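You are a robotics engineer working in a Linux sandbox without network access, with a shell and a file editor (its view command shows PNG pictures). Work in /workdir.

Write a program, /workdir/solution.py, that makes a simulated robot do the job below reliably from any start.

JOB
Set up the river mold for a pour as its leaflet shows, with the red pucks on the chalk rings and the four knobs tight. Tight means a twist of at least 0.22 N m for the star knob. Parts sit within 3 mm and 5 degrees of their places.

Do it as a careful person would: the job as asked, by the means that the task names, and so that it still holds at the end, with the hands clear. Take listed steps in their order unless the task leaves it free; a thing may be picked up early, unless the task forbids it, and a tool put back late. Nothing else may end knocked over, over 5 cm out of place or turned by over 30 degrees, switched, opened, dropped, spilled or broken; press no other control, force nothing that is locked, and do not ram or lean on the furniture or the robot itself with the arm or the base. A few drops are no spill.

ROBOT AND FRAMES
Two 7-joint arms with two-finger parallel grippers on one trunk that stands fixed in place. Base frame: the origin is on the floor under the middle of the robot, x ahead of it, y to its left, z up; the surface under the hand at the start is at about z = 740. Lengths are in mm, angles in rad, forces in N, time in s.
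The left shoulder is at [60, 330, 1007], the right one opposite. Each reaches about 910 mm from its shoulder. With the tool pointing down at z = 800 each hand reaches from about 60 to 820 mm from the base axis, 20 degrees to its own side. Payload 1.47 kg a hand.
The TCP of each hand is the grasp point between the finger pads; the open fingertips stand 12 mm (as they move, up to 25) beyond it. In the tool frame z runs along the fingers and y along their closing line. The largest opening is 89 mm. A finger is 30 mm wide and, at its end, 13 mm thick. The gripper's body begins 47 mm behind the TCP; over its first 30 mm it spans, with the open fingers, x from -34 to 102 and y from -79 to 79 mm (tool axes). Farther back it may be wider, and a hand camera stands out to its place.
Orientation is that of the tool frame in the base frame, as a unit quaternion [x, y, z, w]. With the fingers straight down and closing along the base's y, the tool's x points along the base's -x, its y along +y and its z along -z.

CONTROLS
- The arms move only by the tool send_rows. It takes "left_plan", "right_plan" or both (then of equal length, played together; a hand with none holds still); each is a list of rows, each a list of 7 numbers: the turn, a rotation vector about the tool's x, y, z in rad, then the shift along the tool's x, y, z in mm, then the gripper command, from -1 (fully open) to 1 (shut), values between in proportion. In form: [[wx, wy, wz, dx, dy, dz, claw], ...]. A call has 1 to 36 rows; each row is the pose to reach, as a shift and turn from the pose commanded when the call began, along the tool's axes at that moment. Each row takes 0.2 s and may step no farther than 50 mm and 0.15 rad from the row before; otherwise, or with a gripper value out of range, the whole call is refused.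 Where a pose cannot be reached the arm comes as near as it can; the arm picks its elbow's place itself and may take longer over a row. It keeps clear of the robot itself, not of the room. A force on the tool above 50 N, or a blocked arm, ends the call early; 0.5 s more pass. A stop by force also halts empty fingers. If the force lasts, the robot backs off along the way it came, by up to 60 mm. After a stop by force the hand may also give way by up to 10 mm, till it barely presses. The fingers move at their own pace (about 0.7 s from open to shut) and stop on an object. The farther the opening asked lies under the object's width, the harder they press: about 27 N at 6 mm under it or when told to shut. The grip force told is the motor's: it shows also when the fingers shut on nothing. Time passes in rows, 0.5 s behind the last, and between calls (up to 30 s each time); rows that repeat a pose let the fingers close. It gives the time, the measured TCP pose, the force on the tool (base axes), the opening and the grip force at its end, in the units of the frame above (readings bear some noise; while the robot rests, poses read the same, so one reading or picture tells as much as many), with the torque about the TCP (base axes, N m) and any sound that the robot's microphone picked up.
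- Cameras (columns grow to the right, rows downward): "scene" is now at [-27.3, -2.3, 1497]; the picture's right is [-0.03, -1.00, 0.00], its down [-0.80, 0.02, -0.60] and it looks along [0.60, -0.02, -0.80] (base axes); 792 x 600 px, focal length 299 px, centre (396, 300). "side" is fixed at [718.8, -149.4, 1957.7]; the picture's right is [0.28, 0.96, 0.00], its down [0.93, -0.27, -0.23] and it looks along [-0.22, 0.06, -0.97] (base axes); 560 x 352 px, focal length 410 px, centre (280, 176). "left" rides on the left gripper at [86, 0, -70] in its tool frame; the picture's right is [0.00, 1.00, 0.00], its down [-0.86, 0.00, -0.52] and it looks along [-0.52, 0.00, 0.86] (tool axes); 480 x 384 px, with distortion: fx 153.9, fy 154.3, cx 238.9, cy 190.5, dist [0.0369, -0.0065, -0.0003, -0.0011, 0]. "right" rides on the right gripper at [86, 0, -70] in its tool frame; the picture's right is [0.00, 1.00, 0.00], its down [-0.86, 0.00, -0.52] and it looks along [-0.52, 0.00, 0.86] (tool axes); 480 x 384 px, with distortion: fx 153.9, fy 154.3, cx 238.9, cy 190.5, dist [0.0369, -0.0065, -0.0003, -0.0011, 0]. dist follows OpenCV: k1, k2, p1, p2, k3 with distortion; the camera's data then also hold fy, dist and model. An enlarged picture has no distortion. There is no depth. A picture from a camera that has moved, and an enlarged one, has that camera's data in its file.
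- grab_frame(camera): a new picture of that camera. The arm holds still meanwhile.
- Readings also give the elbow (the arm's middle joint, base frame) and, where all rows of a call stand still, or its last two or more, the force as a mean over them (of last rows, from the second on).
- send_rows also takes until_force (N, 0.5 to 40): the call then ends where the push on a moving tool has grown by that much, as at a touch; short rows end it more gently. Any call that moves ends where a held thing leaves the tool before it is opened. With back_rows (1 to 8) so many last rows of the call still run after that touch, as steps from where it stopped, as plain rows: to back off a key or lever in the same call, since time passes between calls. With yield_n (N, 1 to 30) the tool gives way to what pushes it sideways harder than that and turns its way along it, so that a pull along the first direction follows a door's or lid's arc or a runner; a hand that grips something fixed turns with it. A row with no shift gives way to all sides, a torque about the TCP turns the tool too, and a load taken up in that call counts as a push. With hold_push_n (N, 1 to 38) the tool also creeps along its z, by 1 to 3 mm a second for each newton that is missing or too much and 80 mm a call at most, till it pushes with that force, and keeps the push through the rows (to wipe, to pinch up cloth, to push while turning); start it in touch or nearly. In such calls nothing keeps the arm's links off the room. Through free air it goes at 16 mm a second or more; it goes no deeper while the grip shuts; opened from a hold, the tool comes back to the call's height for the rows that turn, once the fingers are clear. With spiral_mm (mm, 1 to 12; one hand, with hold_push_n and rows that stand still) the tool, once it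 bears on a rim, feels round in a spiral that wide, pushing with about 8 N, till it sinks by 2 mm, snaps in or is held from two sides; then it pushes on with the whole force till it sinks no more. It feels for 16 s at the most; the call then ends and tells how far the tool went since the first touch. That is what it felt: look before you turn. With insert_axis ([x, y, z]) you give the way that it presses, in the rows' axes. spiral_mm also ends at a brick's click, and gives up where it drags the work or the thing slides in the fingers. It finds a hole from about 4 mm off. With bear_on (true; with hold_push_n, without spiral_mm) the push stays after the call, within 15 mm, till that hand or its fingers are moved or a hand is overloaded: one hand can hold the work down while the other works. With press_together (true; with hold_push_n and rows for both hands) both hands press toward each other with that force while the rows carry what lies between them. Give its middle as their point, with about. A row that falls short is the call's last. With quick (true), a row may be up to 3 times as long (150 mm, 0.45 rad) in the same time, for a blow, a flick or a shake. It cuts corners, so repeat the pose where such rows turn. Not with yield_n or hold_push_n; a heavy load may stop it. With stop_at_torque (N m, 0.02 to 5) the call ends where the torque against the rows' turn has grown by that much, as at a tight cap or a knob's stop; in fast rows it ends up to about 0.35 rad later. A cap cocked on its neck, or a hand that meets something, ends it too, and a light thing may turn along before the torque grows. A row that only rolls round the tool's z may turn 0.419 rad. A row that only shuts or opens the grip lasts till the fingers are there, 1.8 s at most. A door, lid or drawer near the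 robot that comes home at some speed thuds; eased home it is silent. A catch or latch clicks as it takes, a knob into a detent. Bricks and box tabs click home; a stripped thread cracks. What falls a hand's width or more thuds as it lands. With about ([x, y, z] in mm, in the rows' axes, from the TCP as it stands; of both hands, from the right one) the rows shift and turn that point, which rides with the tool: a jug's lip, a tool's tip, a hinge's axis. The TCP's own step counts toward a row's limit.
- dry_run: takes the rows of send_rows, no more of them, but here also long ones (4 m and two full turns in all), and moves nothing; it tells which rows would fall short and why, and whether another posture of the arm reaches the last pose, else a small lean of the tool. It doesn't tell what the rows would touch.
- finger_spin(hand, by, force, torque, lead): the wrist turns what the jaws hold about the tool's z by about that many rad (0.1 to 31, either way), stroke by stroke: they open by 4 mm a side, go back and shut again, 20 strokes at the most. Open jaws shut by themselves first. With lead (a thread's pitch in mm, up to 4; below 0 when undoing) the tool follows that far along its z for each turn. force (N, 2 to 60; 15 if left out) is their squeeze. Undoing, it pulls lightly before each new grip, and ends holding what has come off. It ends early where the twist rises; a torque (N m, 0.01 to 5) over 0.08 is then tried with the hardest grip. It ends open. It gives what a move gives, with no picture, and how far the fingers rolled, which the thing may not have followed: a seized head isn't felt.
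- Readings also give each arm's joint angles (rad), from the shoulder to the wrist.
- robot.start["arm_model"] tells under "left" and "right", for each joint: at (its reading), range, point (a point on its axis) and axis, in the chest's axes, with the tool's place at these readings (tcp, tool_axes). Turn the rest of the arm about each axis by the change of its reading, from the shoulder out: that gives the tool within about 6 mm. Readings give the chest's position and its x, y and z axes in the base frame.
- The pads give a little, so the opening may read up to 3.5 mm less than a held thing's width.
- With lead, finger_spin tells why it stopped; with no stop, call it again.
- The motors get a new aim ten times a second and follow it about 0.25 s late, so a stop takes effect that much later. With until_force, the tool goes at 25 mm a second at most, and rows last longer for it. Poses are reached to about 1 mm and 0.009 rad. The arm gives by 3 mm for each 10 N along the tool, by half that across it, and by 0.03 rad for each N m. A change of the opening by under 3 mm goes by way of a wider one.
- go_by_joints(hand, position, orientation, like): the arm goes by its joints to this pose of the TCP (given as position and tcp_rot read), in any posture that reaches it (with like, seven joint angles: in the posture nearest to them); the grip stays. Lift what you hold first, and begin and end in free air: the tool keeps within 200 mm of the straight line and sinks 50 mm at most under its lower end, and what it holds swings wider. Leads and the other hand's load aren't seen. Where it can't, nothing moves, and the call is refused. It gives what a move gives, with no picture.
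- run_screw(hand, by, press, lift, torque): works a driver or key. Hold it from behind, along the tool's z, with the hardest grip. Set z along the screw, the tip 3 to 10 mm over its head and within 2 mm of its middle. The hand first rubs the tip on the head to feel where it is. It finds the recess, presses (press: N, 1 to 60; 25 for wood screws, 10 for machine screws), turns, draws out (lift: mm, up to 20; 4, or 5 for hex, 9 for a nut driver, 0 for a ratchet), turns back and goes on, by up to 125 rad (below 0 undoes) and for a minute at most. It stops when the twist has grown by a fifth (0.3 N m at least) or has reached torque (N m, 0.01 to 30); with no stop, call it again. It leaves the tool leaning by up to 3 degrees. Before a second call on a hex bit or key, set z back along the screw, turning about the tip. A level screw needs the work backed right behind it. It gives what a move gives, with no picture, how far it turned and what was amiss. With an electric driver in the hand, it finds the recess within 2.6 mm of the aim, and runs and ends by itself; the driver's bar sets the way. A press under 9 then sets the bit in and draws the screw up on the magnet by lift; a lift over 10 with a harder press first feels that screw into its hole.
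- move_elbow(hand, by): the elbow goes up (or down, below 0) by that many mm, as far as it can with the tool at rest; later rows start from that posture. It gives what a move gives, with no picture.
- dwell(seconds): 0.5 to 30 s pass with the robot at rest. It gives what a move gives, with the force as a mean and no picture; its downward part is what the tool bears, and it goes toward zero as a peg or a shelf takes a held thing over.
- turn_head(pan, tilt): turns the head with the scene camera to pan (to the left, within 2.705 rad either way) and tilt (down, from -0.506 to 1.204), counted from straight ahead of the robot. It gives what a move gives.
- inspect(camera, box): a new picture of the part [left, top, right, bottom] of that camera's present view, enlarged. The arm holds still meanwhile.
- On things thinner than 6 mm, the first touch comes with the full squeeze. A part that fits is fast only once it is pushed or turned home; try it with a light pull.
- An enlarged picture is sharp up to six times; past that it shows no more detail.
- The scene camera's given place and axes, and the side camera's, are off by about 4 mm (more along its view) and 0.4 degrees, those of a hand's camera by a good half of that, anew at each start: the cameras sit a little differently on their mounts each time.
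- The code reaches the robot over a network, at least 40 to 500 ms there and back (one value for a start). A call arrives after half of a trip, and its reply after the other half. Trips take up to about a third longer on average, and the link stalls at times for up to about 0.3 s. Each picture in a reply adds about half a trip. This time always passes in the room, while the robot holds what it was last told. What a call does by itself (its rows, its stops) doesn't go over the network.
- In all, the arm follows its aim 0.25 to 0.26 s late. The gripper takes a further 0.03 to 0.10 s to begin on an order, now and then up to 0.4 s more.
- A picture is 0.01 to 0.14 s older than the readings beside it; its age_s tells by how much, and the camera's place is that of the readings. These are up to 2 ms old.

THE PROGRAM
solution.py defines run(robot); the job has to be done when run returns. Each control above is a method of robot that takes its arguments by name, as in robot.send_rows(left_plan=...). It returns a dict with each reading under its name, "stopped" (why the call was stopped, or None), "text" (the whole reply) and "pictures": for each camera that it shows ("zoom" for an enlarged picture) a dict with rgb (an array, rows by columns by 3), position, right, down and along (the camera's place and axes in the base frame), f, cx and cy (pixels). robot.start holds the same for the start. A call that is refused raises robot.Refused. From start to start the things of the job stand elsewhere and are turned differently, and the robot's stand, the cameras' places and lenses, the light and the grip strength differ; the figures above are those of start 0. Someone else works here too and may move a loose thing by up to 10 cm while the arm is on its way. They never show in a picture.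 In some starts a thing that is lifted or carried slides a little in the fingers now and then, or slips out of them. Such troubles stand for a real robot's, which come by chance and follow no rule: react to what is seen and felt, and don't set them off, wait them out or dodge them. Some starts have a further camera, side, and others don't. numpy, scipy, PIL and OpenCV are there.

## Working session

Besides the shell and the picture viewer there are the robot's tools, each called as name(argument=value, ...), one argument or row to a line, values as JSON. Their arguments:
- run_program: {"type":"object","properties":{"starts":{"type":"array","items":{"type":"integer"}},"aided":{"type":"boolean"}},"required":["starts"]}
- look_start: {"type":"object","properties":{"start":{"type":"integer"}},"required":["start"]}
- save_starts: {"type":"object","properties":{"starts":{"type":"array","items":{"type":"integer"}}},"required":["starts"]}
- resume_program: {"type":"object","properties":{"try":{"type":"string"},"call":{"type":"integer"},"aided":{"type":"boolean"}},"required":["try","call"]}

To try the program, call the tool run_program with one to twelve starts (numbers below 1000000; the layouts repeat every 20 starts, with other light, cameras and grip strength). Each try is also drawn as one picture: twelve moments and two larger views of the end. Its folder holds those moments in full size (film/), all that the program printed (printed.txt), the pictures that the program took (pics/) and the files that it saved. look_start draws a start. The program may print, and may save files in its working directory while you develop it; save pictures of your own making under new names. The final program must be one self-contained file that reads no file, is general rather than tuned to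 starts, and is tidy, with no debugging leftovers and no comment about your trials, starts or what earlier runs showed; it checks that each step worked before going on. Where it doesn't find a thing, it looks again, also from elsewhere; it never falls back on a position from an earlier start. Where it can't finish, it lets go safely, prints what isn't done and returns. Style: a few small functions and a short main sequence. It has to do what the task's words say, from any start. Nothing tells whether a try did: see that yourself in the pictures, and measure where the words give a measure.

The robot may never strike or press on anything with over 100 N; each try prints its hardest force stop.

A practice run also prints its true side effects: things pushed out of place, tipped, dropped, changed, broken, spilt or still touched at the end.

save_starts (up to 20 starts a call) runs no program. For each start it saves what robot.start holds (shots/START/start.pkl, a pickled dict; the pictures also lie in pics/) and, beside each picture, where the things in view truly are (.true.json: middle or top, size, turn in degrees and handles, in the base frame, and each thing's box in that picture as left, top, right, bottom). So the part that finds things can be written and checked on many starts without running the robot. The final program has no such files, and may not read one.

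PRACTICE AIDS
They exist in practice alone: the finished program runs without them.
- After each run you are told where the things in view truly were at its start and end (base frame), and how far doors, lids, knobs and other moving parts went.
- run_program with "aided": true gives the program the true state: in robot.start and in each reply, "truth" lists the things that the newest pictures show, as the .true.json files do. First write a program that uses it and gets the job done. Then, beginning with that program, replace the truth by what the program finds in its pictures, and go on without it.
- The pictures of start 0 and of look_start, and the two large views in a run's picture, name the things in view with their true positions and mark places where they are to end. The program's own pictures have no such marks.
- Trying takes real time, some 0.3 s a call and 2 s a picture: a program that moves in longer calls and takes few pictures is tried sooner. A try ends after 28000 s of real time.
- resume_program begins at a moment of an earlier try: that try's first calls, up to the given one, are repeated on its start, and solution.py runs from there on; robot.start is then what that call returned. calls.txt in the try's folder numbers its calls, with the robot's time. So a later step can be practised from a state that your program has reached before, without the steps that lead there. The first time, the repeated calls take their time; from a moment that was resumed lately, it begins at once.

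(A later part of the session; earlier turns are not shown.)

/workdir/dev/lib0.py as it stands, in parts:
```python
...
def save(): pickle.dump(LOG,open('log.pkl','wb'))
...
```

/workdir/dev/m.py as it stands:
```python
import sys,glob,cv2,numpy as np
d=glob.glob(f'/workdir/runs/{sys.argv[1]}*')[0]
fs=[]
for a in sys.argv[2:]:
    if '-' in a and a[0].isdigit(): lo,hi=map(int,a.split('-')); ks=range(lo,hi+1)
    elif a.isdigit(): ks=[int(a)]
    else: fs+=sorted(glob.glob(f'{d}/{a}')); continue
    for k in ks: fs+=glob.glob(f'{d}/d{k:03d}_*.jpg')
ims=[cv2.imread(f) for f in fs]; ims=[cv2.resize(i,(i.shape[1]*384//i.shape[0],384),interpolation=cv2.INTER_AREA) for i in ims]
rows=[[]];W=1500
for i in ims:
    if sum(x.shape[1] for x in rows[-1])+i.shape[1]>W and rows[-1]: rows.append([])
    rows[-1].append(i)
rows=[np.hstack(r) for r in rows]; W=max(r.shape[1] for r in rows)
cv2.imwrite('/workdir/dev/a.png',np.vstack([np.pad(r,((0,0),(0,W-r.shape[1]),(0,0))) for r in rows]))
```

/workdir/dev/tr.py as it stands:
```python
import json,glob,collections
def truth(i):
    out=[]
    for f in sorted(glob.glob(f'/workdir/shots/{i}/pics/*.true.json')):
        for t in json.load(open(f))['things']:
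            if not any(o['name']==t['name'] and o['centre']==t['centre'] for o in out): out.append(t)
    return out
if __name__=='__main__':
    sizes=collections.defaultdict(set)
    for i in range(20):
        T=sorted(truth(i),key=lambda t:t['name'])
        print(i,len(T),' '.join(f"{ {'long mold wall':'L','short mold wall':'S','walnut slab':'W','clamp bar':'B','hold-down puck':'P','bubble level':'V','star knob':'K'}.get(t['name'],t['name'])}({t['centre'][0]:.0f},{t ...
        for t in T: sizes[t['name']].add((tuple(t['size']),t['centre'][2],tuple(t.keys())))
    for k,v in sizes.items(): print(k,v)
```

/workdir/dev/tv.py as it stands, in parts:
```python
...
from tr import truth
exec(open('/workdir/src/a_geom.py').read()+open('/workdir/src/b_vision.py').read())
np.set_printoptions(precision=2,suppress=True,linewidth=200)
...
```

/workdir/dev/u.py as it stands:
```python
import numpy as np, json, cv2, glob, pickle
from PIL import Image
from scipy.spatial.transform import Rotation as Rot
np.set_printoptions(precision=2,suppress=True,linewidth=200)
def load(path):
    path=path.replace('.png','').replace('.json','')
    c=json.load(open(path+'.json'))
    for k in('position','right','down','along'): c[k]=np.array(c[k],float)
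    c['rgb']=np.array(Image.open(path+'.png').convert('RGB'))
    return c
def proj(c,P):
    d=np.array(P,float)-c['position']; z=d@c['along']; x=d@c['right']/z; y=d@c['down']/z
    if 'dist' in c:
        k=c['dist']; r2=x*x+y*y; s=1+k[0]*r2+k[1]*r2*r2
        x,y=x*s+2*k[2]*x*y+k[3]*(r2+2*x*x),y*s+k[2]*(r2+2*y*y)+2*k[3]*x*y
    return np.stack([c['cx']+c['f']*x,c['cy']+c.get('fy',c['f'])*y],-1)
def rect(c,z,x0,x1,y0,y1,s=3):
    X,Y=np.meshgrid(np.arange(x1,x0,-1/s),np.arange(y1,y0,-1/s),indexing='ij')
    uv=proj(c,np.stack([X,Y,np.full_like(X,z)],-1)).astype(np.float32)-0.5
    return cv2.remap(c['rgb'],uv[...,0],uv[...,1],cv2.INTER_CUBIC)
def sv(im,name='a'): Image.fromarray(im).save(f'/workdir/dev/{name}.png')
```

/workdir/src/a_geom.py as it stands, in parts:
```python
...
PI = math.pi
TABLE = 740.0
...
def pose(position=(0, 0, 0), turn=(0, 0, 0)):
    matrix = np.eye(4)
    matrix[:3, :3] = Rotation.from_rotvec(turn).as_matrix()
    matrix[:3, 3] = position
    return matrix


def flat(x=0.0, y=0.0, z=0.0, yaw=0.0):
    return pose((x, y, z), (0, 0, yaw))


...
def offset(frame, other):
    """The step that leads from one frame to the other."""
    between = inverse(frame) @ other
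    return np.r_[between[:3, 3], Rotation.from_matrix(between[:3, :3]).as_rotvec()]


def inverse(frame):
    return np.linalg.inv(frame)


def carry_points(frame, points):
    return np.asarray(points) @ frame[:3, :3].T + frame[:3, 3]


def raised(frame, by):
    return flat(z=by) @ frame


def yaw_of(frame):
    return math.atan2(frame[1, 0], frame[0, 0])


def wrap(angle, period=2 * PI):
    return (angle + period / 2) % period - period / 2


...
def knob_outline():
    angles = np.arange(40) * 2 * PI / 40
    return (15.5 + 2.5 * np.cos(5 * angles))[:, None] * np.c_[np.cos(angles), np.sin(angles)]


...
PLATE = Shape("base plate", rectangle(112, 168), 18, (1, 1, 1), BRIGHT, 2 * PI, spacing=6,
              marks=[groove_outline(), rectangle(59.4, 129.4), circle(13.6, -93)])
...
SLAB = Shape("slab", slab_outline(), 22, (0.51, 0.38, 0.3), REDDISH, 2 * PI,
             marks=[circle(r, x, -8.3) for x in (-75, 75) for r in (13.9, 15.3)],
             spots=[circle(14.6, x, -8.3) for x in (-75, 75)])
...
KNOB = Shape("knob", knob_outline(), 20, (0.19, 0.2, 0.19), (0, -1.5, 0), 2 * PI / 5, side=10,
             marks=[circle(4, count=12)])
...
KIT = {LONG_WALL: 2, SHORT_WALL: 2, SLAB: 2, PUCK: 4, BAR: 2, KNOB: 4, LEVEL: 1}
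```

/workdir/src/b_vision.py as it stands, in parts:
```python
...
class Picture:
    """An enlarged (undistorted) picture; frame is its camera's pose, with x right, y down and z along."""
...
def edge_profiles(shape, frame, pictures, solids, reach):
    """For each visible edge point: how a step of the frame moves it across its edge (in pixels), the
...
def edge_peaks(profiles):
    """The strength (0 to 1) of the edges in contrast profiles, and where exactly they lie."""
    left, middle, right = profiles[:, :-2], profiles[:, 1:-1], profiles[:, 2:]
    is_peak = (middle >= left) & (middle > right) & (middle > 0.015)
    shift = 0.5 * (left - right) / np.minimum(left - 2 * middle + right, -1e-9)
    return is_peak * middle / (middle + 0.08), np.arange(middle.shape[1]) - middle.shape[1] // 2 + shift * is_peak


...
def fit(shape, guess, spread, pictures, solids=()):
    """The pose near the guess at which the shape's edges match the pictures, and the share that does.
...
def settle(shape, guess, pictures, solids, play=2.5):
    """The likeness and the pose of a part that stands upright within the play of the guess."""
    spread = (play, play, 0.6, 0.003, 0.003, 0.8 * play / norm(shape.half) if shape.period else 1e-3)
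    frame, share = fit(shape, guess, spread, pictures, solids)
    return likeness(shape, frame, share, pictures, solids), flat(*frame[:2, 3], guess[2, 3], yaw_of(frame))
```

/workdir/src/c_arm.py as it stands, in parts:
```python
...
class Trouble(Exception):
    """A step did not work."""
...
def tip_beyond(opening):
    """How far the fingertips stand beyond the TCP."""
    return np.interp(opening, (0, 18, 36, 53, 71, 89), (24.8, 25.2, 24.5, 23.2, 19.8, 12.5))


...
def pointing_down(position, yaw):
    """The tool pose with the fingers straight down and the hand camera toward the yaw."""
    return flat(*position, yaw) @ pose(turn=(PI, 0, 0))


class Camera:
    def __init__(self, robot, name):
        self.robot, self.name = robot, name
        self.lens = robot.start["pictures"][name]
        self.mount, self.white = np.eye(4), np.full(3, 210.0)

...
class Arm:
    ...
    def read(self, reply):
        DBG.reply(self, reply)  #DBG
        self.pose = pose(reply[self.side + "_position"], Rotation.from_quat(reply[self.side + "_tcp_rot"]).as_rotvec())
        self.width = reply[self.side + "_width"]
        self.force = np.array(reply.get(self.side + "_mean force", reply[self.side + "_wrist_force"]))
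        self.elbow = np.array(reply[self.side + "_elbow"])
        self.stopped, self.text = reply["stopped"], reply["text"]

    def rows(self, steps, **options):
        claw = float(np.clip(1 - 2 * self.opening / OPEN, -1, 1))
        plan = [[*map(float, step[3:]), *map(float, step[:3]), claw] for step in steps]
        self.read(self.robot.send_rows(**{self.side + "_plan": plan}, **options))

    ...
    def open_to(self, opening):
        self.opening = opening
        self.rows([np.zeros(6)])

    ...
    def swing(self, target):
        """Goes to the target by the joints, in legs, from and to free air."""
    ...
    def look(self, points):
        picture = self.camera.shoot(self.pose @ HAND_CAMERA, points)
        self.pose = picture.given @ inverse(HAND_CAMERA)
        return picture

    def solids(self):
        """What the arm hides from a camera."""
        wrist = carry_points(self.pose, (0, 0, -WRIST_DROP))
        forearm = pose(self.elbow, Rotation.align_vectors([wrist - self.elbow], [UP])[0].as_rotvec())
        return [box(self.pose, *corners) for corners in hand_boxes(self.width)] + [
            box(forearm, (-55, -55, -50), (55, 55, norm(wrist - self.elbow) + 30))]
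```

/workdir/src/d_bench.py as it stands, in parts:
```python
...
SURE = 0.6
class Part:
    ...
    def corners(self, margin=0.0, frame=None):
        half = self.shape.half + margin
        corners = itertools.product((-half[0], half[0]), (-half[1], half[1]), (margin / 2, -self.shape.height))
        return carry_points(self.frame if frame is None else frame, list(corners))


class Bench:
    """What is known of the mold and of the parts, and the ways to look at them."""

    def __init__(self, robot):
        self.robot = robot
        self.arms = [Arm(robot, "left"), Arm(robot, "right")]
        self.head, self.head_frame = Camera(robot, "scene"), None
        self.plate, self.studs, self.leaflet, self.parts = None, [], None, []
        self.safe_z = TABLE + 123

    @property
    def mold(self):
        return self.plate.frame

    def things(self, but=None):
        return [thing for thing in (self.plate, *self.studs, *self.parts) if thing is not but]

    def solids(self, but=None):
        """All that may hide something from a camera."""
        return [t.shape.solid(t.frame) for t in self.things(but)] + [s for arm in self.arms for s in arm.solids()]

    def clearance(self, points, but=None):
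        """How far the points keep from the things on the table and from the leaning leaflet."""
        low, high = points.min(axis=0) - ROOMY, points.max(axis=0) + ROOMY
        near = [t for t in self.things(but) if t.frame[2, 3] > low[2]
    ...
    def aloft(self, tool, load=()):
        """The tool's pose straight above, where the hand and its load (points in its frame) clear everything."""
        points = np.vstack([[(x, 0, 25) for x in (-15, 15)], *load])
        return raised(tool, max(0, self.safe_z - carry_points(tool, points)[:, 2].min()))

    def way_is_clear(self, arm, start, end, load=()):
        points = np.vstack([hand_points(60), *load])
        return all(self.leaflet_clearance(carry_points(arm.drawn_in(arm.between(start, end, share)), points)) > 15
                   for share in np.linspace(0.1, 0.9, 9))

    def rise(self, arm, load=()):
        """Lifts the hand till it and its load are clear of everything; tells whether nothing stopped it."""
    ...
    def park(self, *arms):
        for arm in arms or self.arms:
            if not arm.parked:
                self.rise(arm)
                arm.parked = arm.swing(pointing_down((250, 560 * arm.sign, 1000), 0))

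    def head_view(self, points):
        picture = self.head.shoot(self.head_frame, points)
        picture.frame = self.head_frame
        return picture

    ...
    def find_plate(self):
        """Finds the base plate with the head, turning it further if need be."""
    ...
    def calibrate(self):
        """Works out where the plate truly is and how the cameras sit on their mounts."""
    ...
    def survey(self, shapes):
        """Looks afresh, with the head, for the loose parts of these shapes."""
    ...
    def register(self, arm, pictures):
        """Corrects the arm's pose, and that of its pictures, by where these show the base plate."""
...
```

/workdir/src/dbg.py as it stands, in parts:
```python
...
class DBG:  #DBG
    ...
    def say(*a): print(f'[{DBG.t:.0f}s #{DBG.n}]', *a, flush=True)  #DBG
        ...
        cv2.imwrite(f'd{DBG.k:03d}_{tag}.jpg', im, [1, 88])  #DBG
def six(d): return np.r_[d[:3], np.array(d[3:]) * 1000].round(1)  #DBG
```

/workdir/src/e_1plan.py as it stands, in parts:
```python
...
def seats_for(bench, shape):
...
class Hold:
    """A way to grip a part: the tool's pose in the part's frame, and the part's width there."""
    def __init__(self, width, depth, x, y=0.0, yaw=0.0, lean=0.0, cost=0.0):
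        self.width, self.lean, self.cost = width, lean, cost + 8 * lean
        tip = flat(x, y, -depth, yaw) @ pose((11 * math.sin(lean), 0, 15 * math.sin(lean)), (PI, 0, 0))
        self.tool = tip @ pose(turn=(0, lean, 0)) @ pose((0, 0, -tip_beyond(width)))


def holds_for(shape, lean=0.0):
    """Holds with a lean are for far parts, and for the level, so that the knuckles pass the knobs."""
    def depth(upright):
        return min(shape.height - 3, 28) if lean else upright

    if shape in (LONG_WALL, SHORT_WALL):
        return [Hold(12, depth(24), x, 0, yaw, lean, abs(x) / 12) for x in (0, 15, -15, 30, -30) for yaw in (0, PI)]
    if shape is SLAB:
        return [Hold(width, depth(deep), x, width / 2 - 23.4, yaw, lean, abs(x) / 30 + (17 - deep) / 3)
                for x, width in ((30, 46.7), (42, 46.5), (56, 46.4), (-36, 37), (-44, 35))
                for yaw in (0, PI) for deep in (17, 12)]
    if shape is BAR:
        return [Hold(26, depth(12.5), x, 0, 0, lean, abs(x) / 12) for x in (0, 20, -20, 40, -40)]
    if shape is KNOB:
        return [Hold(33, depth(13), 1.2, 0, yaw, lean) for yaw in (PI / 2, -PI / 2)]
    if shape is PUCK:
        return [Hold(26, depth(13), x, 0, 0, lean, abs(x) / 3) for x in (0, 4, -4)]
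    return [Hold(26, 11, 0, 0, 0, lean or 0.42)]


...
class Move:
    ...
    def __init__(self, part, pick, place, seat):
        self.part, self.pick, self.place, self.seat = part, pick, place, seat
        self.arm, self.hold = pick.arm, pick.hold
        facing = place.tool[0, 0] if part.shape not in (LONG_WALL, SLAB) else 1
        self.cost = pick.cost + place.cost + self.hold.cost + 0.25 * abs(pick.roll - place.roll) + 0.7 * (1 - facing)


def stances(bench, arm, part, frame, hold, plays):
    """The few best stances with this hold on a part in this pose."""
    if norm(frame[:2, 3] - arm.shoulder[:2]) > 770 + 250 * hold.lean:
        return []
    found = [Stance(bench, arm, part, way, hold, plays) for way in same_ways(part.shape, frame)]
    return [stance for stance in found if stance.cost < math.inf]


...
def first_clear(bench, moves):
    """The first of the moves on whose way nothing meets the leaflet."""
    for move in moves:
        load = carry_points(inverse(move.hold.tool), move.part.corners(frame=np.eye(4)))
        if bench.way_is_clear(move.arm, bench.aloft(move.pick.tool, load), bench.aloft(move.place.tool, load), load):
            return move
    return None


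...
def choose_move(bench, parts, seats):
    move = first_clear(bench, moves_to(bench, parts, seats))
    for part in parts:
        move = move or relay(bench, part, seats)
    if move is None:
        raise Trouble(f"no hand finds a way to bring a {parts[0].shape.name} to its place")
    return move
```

```bash
cd /workdir && python3 - <<'EOF'
p='/workdir/src/a_geom.py'; s=open(p).read()
s=s.replace("np.cos(5 * angles))[:, None]","np.sin(5 * angles))[:, None]"); open(p,'w').write(s)
p='/workdir/src/e_1plan.py'; s=open(p).read()
s=s.replace("Hold(33, depth(13), 1.2, 0, yaw, lean) for yaw in (PI / 2, -PI / 2)","Hold(33, depth(13), 0, 1.2, yaw, lean) for yaw in (0, PI)"); open(p,'w').write(s)
p='/workdir/src/dbg.py'; s=open(p).read()
s=s.replace("def six(d)",'''    def save(bench, name):  #DBG
        class P(pickle.Pickler):  #DBG
            def persistent_id(self, o): return 'robot' if o is bench.robot else o.name if isinstance(o, Shape) else None  #DBG
        n = getattr(bench.robot, '_n', 0); DBG.say('SAVED', name, n)  #DBG
        for c in [bench.head] + [a.camera for a in bench.arms]: c.lens = {k: v for k, v in c.lens.items() if k != 'rgb'} | {'rgb': np.zeros(c.lens['rgb'].shape[:2] + (0,))}  #DBG
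        with open(f'state_{n}.pkl', 'wb') as f: P(f).dump(bench)  #DBG
    def load(robot, data):  #DBG
        import io, base64, zlib  #DBG
        shapes = {s.name: s for s in globals().values() if isinstance(s, Shape)}  #DBG
        class U(pickle.Unpickler):  #DBG
            def persistent_load(self, i): return robot if i == 'robot' else shapes[i]  #DBG
            def find_class(self, m, n): return globals()[n] if n in globals() and isinstance(globals()[n], type) and not m.startswith(('numpy', 'scipy')) else super().find_class(m, n)  #DBG
        return U(io.BytesIO(zlib.decompress(base64.b64decode(data)))).load()  #DBG
def six(d)''').replace("    def load(robot","    def load(robot")
open(p,'w').write(s)
EOF
cat > src/e_2handle.py <<'EOF'


# ---------------------------------------------------------------- handling a part

def travel(bench, arm, target, load=()):
    """Takes the hand up and over to above the target, with the other hand out of the way."""
    bench.park(*[other for other in bench.arms if other is not arm])
    above = bench.aloft(target, load)
    if not bench.rise(arm, load):
        raise Trouble("the hand is held back")
    if not len(load) and not bench.way_is_clear(arm, arm.pose, above):
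        bench.park(arm)
    if not arm.swing(above):
        raise Trouble("the hand was stopped on its way")


def sight(bench, arm, part, play):
    """Makes sure, with the hand camera, that the part still stands where it was seen."""
    picture = arm.look(part.corners(8 + 3 * play))
    sureness, frame = settle(part.shape, part.frame, [picture], bench.solids(part), play)
    DBG.fit('sight', part.shape, frame, sureness, [picture], bench.solids(part))  #DBG
    DBG.say('sight', part.shape.name, round(sureness, 2), six(offset(part.frame, frame)), DBG.k)  #DBG
    if sureness < SURE:
        raise Trouble(f"a {part.shape.name} is not where it was")
    part.frame = frame


def holding(move):
    return abs(move.arm.width - move.hold.width + 1) < 5


def pick_up(bench, move):
    arm, part, hold = move.arm, move.part, move.hold
    part.frame, part.seat = move.pick.frame, None
    travel(bench, arm, move.pick.tool)
    arm.open_to(move.pick.opening + 6)
    sight(bench, arm, part, 3.0)
    arm.move(raised(part.frame @ hold.tool, hold.depth + 8), until_force=5)
    arm.opening = move.pick.opening
    sight(bench, arm, part, 1.5)
    arm.open_to(move.pick.opening)
    arm.move(part.frame @ hold.tool, until_force=4)
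    DBG.say('at grasp', six(offset(part.frame @ hold.tool, arm.pose)))  #DBG
    if offset(arm.pose, part.frame @ hold.tool)[2] > 3:
        raise Trouble(f"the fingers did not get down to a {part.shape.name}")
    arm.open_to(0)
    DBG.say('width', arm.width)  #DBG
    move.in_hand = inverse(hold.tool)
    if not holding(move):
        raise Trouble(f"the fingers missed a {part.shape.name}")
    arm.move(raised(arm.pose, 25), pace=8)


def watch(bench, move, play):
    """Measures, with the hand camera and the head, where the held part is."""
    arm, part, size = move.arm, move.part, move.part.shape.half[0]
    if not holding(move):
        raise Trouble(f"a {part.shape.name} has slipped from the fingers")
    part.frame = arm.pose @ move.in_hand
    pictures = [arm.look(bench.plate.corners(8)), arm.look(part.corners(8 + 2 * play))]
    bench.register(arm, pictures)
    pictures = [pictures[1], bench.head_view(part.corners(8 + 2 * play))]
    guess = arm.pose @ move.in_hand
    spread = (play, 0.3 + 0.3 * play, play, 0.01, play / max(size, 35), (0.3 + 0.2 * play) / size)
    part.frame, share = fit(part.shape, guess, spread, pictures, bench.solids(part))
    DBG.fit('watch', part.shape, part.frame, share, pictures, bench.solids(part))  #DBG
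    DBG.say('watch', round(share, 2), 'moved', six(offset(guess, part.frame)), 'off', six(offset(move.place.frame, part.frame)), DBG.k)  #DBG
    move.in_hand = inverse(arm.pose) @ part.frame
    return offset(move.place.frame, part.frame)


def steer(move, height, **options):
    """Brings the held part to that height over its landing."""
    return move.arm.move(raised(move.place.frame, height) @ inverse(move.in_hand), **options)


def set_down(bench, move):
    arm, part, entry = move.arm, move.part, move.seat.entry
    travel(bench, arm, move.place.tool, move.load)
    watch(bench, move, 3)
    steer(move, entry + 8, until_force=5)
    for attempt in range(4):
        watch(bench, move, 1)
        steer(move, entry + 2, until_force=4)
        watch(bench, move, 0.7)
        steer(move, -2, until_force=4)
        off = watch(bench, move, 1)
        if off[2] > 1.8 and entry:
            arm.rows([np.zeros(6)] * 2, hold_push_n=8, spiral_mm=3)
            off = watch(bench, move, 2)
        if off[2] < 1.8:
            return
        steer(move, entry + 5)
    raise Trouble(f"a {part.shape.name} does not go into its place")


def let_go(bench, move):
    arm, part = move.arm, move.part
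    arm.open_to(move.place.opening)
    arm.move(raised(arm.pose, move.hold.depth + 12), pace=8)
    arm.move(raised(arm.pose, 25))


def check(bench, arm, part, goal):
    """Measures where the part has come to rest; gives how far that is from the goal."""
    pictures = [arm.look(bench.plate.corners(8)), arm.look(part.corners(12))]
    bench.register(arm, pictures)
    pictures = [pictures[1], bench.head_view(part.corners(12))]
    size = part.shape.half[0]
    spread = (1.5, 1.5, 1.5, 0.02, 1.5 / max(size, 35), 1.5 / size)
    part.frame, share = fit(part.shape, part.frame, spread, pictures, bench.solids(part))
    DBG.fit('check', part.shape, part.frame, share, pictures, bench.solids(part))  #DBG
    DBG.say('check', round(share, 2), 'off', six(offset(goal, part.frame)), 'at', part.frame[:3, 3], DBG.k)  #DBG
    return offset(goal, part.frame)


def slide_home(bench, move):
    """Draws a slab against its wall with the fingertips on its top."""
    arm, part = move.arm, move.part
    arm.open_to(50)
    for attempt in range(3):
        yaw = min((PI / 2, -PI / 2), key=lambda turn: abs(wrap(yaw_of(part.frame) + turn - math.atan2(*(part.frame[:3, 3] - arm.shoulder)[1::-1]))))
        touch = pointing_down((15, -1, tip_beyond(50)), yaw)
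        travel(bench, arm, part.frame @ touch)
        arm.move(raised(part.frame @ touch, 6), until_force=4)
        arm.move(raised(part.frame @ touch, -3), until_force=3)
        goal = move.seat.frame @ flat(y=-1) @ inverse(part.frame) @ arm.pose
        step = offset(arm.pose, goal) * (1, 1, 0, 0, 0, 1)
        arm.rows([np.zeros(6)] * 3 + [step * (i + 1) / 10 for i in range(10)], hold_push_n=6)
        part.frame = move.seat.frame
        arm.move(raised(arm.pose, 45), pace=10)
        if np.abs(check(bench, arm, part, move.seat.frame)[1]) < 1.2:
            return


def tighten(bench, move):
    arm = move.arm
    for attempt in range(6):
        arm.read(arm.robot.finger_spin(hand=arm.side, by=31, force=15, torque=0.32, lead=1.25))
        DBG.say('spin', arm.pose[:3, 3], arm.stopped)  #DBG
        if 'twist' in arm.text:
            break
EOF
cat > src/f_main.py <<'EOF'


# ---------------------------------------------------------------- the job

def fill_seats(bench, shape):
    seats = bench.seats.setdefault(shape, seats_for(bench, shape))
    for attempt in range(3 * len(seats)):
        empty = [seat for seat in seats if not any(part.seat is seat for part in bench.parts)]
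        if not empty:
            return
        DBG.save(bench, shape.name)  #DBG
        move = choose_move(bench, [part for part in bench.parts if part.shape is shape and part.seat is None], empty)
        DBG.say('MOVE', shape.name, move.arm.side, move.part.frame[:2, 3], '->', move.place.frame[:3, 3], round(move.cost, 1))  #DBG
        pick_up(bench, move)
        set_down(bench, move)
        if shape is KNOB and move.seat in seats:
            move.arm.rows([np.zeros(6)] * 2, hold_push_n=6, spiral_mm=3)
            watch(bench, move, 2)
            tighten(bench, move)
            move.part.frame = move.seat.frame
        let_go(bench, move)
        check(bench, move.arm, move.part, move.place.frame)
        if move.seat in seats:
            move.part.seat = move.seat
            if shape is SLAB:
                slide_home(bench, move)


def run(robot):
    bench = Bench(robot) if not RESUME else DBG.load(robot, RESUME)
    if not RESUME:
        bench.find_plate()
        bench.calibrate()
        bench.survey(list(KIT))
    for shape in list(KIT)[:STAGES]:
        fill_seats(bench, shape)
    DBG.save(bench, 'end')  #DBG
    bench.park()
EOF
python3 - <<'EOF'
p='/workdir/src/e_1plan.py'; s=open(p).read()
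s=s.replace("self.width, self.lean, self.cost = width, lean, cost + 8 * lean","self.width, self.depth, self.lean, self.cost = width, depth, lean, cost + 8 * lean")
s=s.replace("""        self.arm, self.hold = pick.arm, pick.hold
""","""        self.arm, self.hold, self.in_hand = pick.arm, pick.hold, None
""")
s=s.replace("""

def stances(""","""
    @property
    def load(self):
        return self.part.corners(frame=inverse(self.hold.tool))


def stances(""")
s=s.replace("""        load = carry_points(inverse(move.hold.tool), move.part.corners(frame=np.eye(4)))
""","""        load = move.load
""")
open(p,'w').write(s)
p='/workdir/src/d_bench.py'; s=open(p).read()
s=s.replace("        self.safe_z = TABLE + 123\n","        self.seats, self.safe_z = {}, TABLE + 123\n"); open(p,'w').write(s)
p='/workdir/src/c_arm.py'; s=open(p).read()
s=s.replace('''        self.lens = robot.start["pictures"][name]
''','''        self.lens = robot.start["pictures"][name]
'''); open(p,'w').write(s)
EOF
cat > build.sh <<'EOF'
#!/bin/bash
# build.sh [stages] [state.pkl] [extra.py] -> solution.py with debug lines
cd /workdir/src
cat a_geom.py dbg.py b_vision.py c_arm.py d_bench.py e_*.py f_*.py > ../solution.py
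echo "STAGES = ${1:-9}" >> ../solution.py
if [ -n "$2" ] && [ "$2" != "-" ]; then python3 -c "
import sys,zlib,base64,glob
print('RESUME =',repr(base64.b64encode(zlib.compress(open(glob.glob('/workdir/runs/'+sys.argv[1])[0],'rb').read())).decode()))" "$2" >> ../solution.py; else echo "RESUME = None" >> ../solution.py; fi
[ -n "$3" ] && cat "$3" >> ../solution.py
python3 -m py_compile ../solution.py && wc -l ../solution.py
EOF
./build.sh 2
```

```text
1131 ../solution.py
```

run_program(
  starts=[0],
)

```text
start 0: the program crashed; ended at 53 s after 34 calls; force stops 0; side effects: none; picture: runs/008_start0/film.png
truly, at the start (base frame, mm): long mold wall middle [552.0, 167.0, 762.0], turned 8.0 degrees; short mold wall middle [526.0, 296.0, 762.0], turned -90.0 degrees; walnut slab middle [499.0, -283.0, 751.0], turned -3.0 degrees; clamp bar middle [550.0, -477.0, 748.0], turned 95.0 degrees; long mold wall middle [621.0, 241.0, 762.0], turned 0.0 degrees; short mold wall middle [473.0, 448.0, 762.0], turned -171.0 degrees; walnut slab middle [579.0, -381.0, 751.0], turned 177.0 degrees; clamp bar middle [522.0, -568.0, 748.0], turned 89.0 degrees; hold-down puck middle [394.0, 268.0, 751.0], turned -28.0 degrees; hold-down puck middle [592.0, 349.0, 751.0], turned 151.0 degrees; hold-down puck middle [722.0, 369.0, 751.0], turned -177.0 degrees; hold-down puck middle [368.0, 171.0, 751.0], turned -3.0 degrees; bubble level middle [522.0, 363.0, 747.0], turned -8.0 degrees; star knob middle [695.0, -13.0, 750.0], turned 96.0 degrees; star knob middle [738.0, 75.0, 750.0], turned -113.0 degrees; star knob middle [756.0, -224.0, 750.0], turned -169.0 degrees
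truly, at the end (base frame, mm): long mold wall middle [552.0, 167.0, 762.0], turned 8.0 degrees; short mold wall middle [526.0, 296.0, 762.0], turned -90.0 degrees; walnut slab middle [499.0, -283.0, 751.0], turned -3.0 degrees; clamp bar middle [550.0, -477.0, 748.0], turned 95.0 degrees; long mold wall middle [621.0, 241.0, 762.0], turned 0.0 degrees; short mold wall middle [473.0, 448.0, 762.0], turned -171.0 degrees; walnut slab middle [579.0, -381.0, 751.0], turned 177.0 degrees; clamp bar middle [522.0, -568.0, 748.0], turned 89.0 degrees; hold-down puck middle [394.0, 268.0, 751.0], turned -28.0 degrees; hold-down puck middle [592.0, 349.0, 751.0], turned 151.0 degrees; hold-down puck middle [722.0, 369.0, 751.0], turned -177.0 degrees; hold-down puck middle [368.0, 171.0, 751.0], turned -3.0 degrees; bubble level middle [522.0, 363.0, 747.0], turned -8.0 degrees; star knob middle [695.0, -13.0, 750.0], turned 96.0 degrees; star knob middle [738.0, 75.0, 750.0], turned -113.0 degrees; star knob middle [756.0, -224.0, 750.0], turned -169.0 degrees
[52s #31] calibration [ 3.66  3.78 -2.1   1.92  0.8   7.    2.17  2.63 -3.84  1.15 -0.86  1.34  3.49 -3.77  2.18] [1.04 1.36 1.24 0.81 0.79 0.71]
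[52s #31] mold [514.47 -79.87 758.  ] 0.002461232344114311 head [ 2.65  1.   -0.97  5.83 -7.19  7.64]
[52s #31] search long wall 0.84(550,167,8) 0.80(620,241,0) 0.56(525,163,8) 0.35(768,-4,94) 0.34(393,-85,-90)
[52s #31] search short wall 0.83(524,296,1) 0.82(470,447,99) 0.45(393,21,90) 0.41(393,-176,90) 0.35(393,-124,90)
[52s #31] search slab 0.78(578,-380,177) 0.78(498,-282,-3) 0.29(455,-280,-3) 0.22(860,-607,-180) 0.20(829,-607,-180)
[52s #31] search puck 0.95(366,171,-0) 0.94(392,267,-0) 0.83(720,369,-0) 0.83(590,348,-0) 0.19(574,339,-0)
[52s #31] search clamp bar 0.88(550,-476,5) 0.86(522,-567,179) 0.55(507,559,-180) 0.46(558,559,0) 0.45(591,559,0)
[52s #31] search knob 0.96(735,75,12) 0.93(725,-72,1) 0.91(693,-13,6) 0.87(754,-223,28) 0.49(744,-221,30) 0.48(715,-71,5) 0.43(682,-14,11)
[52s #31] search level 0.88(519,362,-0) 0.23(510,356,-0)
[52s #31] SAVED long wall 35
Traceback (most recent call last):
  File "solution.py", line 1127, in run
    fill_seats(bench, shape)
    ~~~~~~~~~~^^^^^^^^^^^^^^
  File "solution.py", line 1102, in fill_seats
    DBG.save(bench, shape.name)  #DBG
    ~~~~~~~~^^^^^^^^^^^^^^^^^^^
  File "solution.py", line 213, in save
    with open(f'state_{n}.pkl', 'wb') as f: P(f).dump(bench)  #DBG
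                                            ~~~~~~~~~^^^^^^^
_pickle.PicklingError: Can't pickle <class '<run_path>.Bench'>: import of module '<run_path>' failed
```

```bash
cd /workdir && python3 - <<'EOF'
p='/workdir/src/dbg.py'; s=open(p).read()
s=s.replace("o.name if isinstance(o, Shape) else None","o.name if isinstance(o, Shape) else '@' + o.__name__ if isinstance(o, type) and o.__module__ == DBG.__module__ else None")
s=s.replace("return robot if i == 'robot' else shapes[i]","return robot if i == 'robot' else globals()[i[1:]] if i[0] == '@' else shapes[i]")
s=s.replace("n = getattr(bench.robot, '_n', 0);","n = getattr(bench.robot, '_n', 0) - 1;")
s='\n'.join(l for l in s.split('\n') if 'def find_class' not in l)
open(p,'w').write(s)
EOF
./build.sh 2
```

```text
1130 ../solution.py
```

run_program(
  starts=[0],
)

```text
start 0: the program crashed; ended at 129 s after 82 calls; force stops 0; side effects: none; picture: runs/009_start0/film.png
truly, at the start (base frame, mm): long mold wall middle [552.0, 167.0, 762.0], turned 8.0 degrees; short mold wall middle [526.0, 296.0, 762.0], turned -90.0 degrees; walnut slab middle [499.0, -283.0, 751.0], turned -3.0 degrees; clamp bar middle [550.0, -477.0, 748.0], turned 95.0 degrees; long mold wall middle [621.0, 241.0, 762.0], turned 0.0 degrees; short mold wall middle [473.0, 448.0, 762.0], turned -171.0 degrees; walnut slab middle [579.0, -381.0, 751.0], turned 177.0 degrees; clamp bar middle [522.0, -568.0, 748.0], turned 89.0 degrees; hold-down puck middle [394.0, 268.0, 751.0], turned -28.0 degrees; hold-down puck middle [592.0, 349.0, 751.0], turned 151.0 degrees; hold-down puck middle [722.0, 369.0, 751.0], turned -177.0 degrees; hold-down puck middle [368.0, 171.0, 751.0], turned -3.0 degrees; bubble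 level middle [522.0, 363.0, 747.0], turned -8.0 degrees; star knob middle [695.0, -13.0, 750.0], turned 96.0 degrees; star knob middle [738.0, 75.0, 750.0], turned -113.0 degrees; star knob middle [756.0, -224.0, 750.0], turned -169.0 degrees
truly, at the end (base frame, mm): long mold wall middle [554.0, 168.0, 762.0], turned 8.0 degrees; short mold wall middle [526.0, 296.0, 762.0], turned -90.0 degrees; walnut slab middle [499.0, -283.0, 751.0], turned -3.0 degrees; clamp bar middle [550.0, -477.0, 748.0], turned 95.0 degrees; long mold wall middle [449.0, -80.0, 775.0], turned -90.0 degrees; short mold wall middle [473.0, 448.0, 762.0], turned -171.0 degrees; walnut slab middle [579.0, -381.0, 751.0], turned 177.0 degrees; clamp bar middle [522.0, -568.0, 748.0], turned 89.0 degrees; hold-down puck middle [394.0, 268.0, 751.0], turned -28.0 degrees; hold-down puck middle [592.0, 349.0, 751.0], turned 151.0 degrees; hold-down puck middle [722.0, 369.0, 751.0], turned -177.0 degrees; hold-down puck middle [368.0, 171.0, 751.0], turned -3.0 degrees; bubble level middle [522.0, 363.0, 747.0], turned -8.0 degrees; star knob middle [695.0, -13.0, 750.0], turned 96.0 degrees; star knob middle [738.0, 75.0, 750.0], turned -113.0 degrees; star knob middle [756.0, -224.0, 750.0], turned -169.0 degrees
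#31] search level 0.89(520,362,-0) 0.23(510,356,-0)
[52s #31] SAVED long wall 34
[52s #31] MOVE long wall left [619.97 240.52] -> [448.97 -80.2  796.  ] 2.8
[78s #38] sight long wall 0.8 [ 0.5  0.6  0.   0.   0.  -2.3] 10
[81s #40] sight long wall 0.78 [ 1.2 -0.4  0.   0.   0.  -0.6] 11
[84s #43] at grasp [-0.6 -1.4 -1.1 -2.   4.  -0.3]
[85s #44] width 12.0
[90s #47] watch 0.7 moved [-0.2 -0.1 -1.5 22.6  3.9  3.9] off [  0.3   0.9 109.5  22.8   2.2   7.3] 13
[95s #51] watch 0.6 moved [ 0.  -0.1 -0.3  0.  -0.9 -1.4] off [ 3.5  0.1 13.9  3.2  4.8 -1.6] 15
[97s #55] watch 0.59 moved [ 0.4  0.1 -0.   2.9  1.1 -0.3] off [-0.6 -0.5  8.7 -2.7 -2.5 -1.3] 17
[98s #59]    > left stopped in row 1 (left hand): touch [-0.7, -0.1, -1.3] [0.01, -0.07, 0.02]
[98s #59] watch 0.56 moved [ -0.    0.    0.1 -10.2   2.1   0.3] off [ -1.1  -0.2   5.5 -12.9  -0.7  -1.8] 19
[110s #63]    > left the left tool went since the first touch: [1.0, -1.7, -3.2] | stopped in row 2 (left hand): it sank and bears again, or is held from two sides; the commanded pose is now the measured one [0.8, 0.0, 0.5] [0.25, -0.05, -0.05]
[110s #63] watch 0.6 moved [-0.1  0.1 -0.2 -7.8 -3.2  0.2] off [  0.8   1.8  -0.7 -26.4  -0.2   0.2] 21
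[114s #69] check 0.62 off [  0.8   0.5  -0.9 -33.2  -0.4  -0.5] at [449.48 -81.03 795.07] 23
[114s #69] SAVED long wall 71
[114s #69] MOVE long wall left [550.51 166.38] -> [580.97 -79.81 796.  ] 3.0
[119s #75] sight long wall 0.78 [ 0.9 -0.6  0.   0.   0.  -0.8] 24
[123s #77] sight long wall 0.8 [ 0.3 -0.1  0.   0.   0.  -0.1] 25
[126s #80] at grasp [ 0.7 -0.9 -0.1  0.1 -2.   4.2]
[127s #81] width 12.2
[129s #83]    > left stopped in row 2 (left hand): the held thing left the tool; the commanded pose is now the measured one [1.3, -0.4, 3.0] [0.0, 0.06, 0.0]
Traceback (most recent call last):
  File "solution.py", line 1126, in run
    fill_seats(bench, shape)
    ~~~~~~~~~~^^^^^^^^^^^^^^
  File "solution.py", line 1105, in fill_seats
    set_down(bench, move)
    ~~~~~~~~^^^^^^^^^^^^^
  File "solution.py", line 1027, in set_down
    travel(bench, arm, move.place.tool, move.load)
    ~~~~~~^^^^^^^^^^^^^^^^^^^^^^^^^^^^^^^^^^^^^^^^
  File "solution.py", line 958, in travel
    raise Trouble("the hand is held back")
<run_path>.Trouble: the hand is held back
```

```bash
cd /workdir && python3 dev/m.py 009 10-23; tail -20 runs/009_start0/calls.txt
```

```text
63 110.0 s inspect
64 110.1 s inspect
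65 110.4 s inspect
66 111.5 s send_rows
67 113.1 s send_rows
68 113.9 s send_rows
69 114.0 s inspect
70 114.1 s inspect
71 114.4 s inspect
72 115.8 s send_rows
73 118.0 s go_by_joints
74 119.0 s send_rows
75 119.1 s inspect
76 122.6 s send_rows
77 122.7 s inspect
78 123.8 s send_rows
79 125.8 s send_rows
80 126.8 s send_rows
81 128.2 s send_rows
82 129.1 s send_rows
```

View /workdir/dev/a.png

```text
read_image /workdir/dev/a.png failed: ret.returncode=1, ret.stderr=b'convert: the picture is 986x4992 pixels; each side may be at most 4096\n'
```

```bash
cd /workdir && sed -i 's/W=1500/W=2000/' dev/m.py && python3 dev/m.py 009 10 11 12 13 15 19 21 23
```

```text
(no output)
```

View /workdir/dev/a.png

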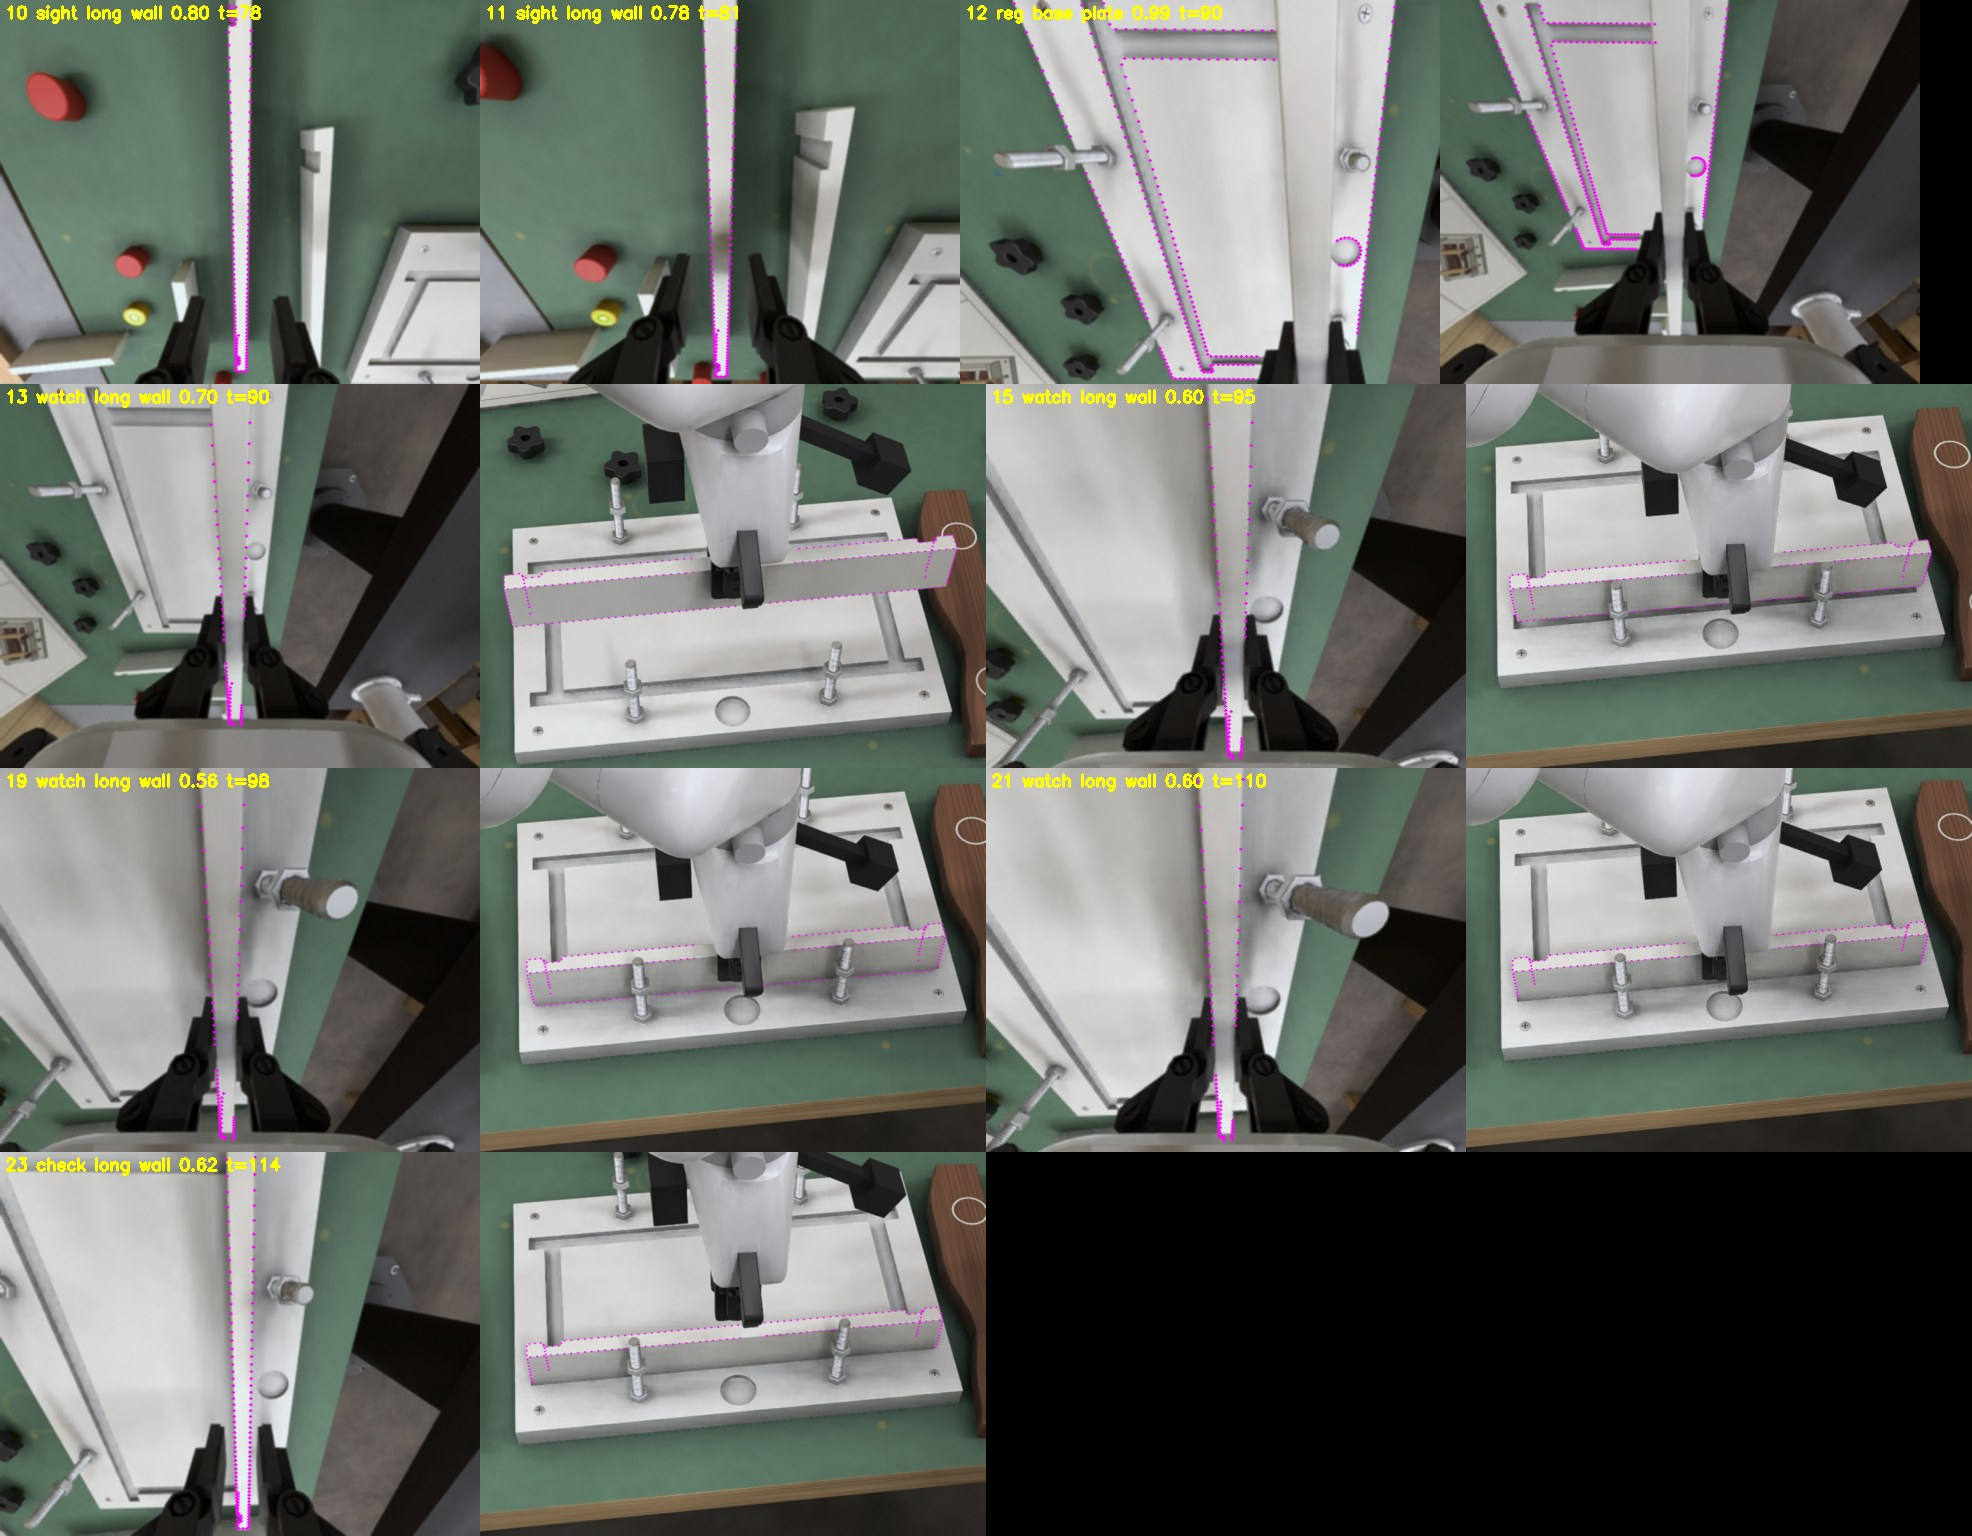

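```bash
cd /workdir && cat > dev/t.py <<'EOF'
import sys; sys.path.insert(0,'/workdir/dev')
from tv import *
fs=sorted(glob.glob('/workdir/runs/009_start0/pics/*_zoom.png')); print([f[-12:-9] for f in fs])
def resid(shape,f,ps,sel):
    import copy; s=copy.copy(shape)
    for k in('points','ways','face_a','face_b'): setattr(s,k,getattr(shape,k)[sel])
    sl,pr,px=edge_profiles(s,f,ps,(),8); st,pl=edge_peaks(pr); w=st/(1+(pl/3)**2); c=w.argmax(1); r=np.arange(len(c))
    return sl,pl[r,c],st[r,c]
d=load(fs[11]); p=Picture(d); print(fs[11])
f=flat(512,-83,758)
import copy
top=copy.copy(PLATE); sel=PLATE.points[:,2]==0
for k in('points','ways','face_a','face_b'): setattr(top,k,getattr(PLATE,k)[sel])
for sp in((5,5,5,.01,.01,.01),(2,2,4,.01,.01,.005),(2,2,4,.01,.01,.005)): f,q=fit(top,f,sp,[p])
print(f[:3,3],q)
sl,m,st=resid(PLATE,f,[p],(PLATE.points[:,2]==-18)); print((m/sl[:,2]).round(1),st.round(1))
im=cv2.imread(fs[22]); im2=cv2.imread(fs[-3]); print(len(fs))
cv2.imwrite('/workdir/dev/a.png',np.hstack([cv2.imread(fs[11]),cv2.imread(fs[19])]))
EOF
python3 dev/t.py
```

```text
['007', '008', '009', '013', '016', '018', '021', '027', '030', '032', '035', '039', '040', '041', '042', '047', '050', '058', '059', '060', '063', '064', '065', '067', '068', '069', '071', '072', '073', '076', '077', '078', '082', '083', '084', '089', '092']
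/workdir/runs/009_start0/pics/039_zoom.png
[511.11 -83.68 754.95] 0.9905652986399209
[0.4 0.2 0.2 0.3 0.3 0.3 0.2 0.3 0.2 0.2 0.4 0.3 0.3 0.3 0.3 0.1 0.1 0.1 0.3 0.2 0.3 0.3 0.2 0.2 0.1 0.2 0.2 0.3 0.5 0.3 0.3 0.3 0.4 0.3 0.5 0.3 0.4 0.2 0.3 0.4 0.4 0.4 0.3 0.4 0.2 0.2 0.1 0.3 0.3
 0.4 0.5 0.4 0.4 0.3 0.6 0.4] [0.7 0.8 0.8 0.8 0.8 0.8 0.7 0.7 0.8 0.7 0.8 0.8 0.8 0.8 0.8 0.8 0.8 0.8 0.8 0.8 0.8 0.8 0.8 0.8 0.8 0.7 0.7 0.7 0.7 0.8 0.8 0.7 0.7 0.7 0.6 0.6 0.6 0.7 0.7 0.7 0.7 0.7 0.6 0.7 0.7 0.7 0.6 0.7 0.6
 0.6 0.6 0.7 0.7 0.6 0.6 0.6]
37
```

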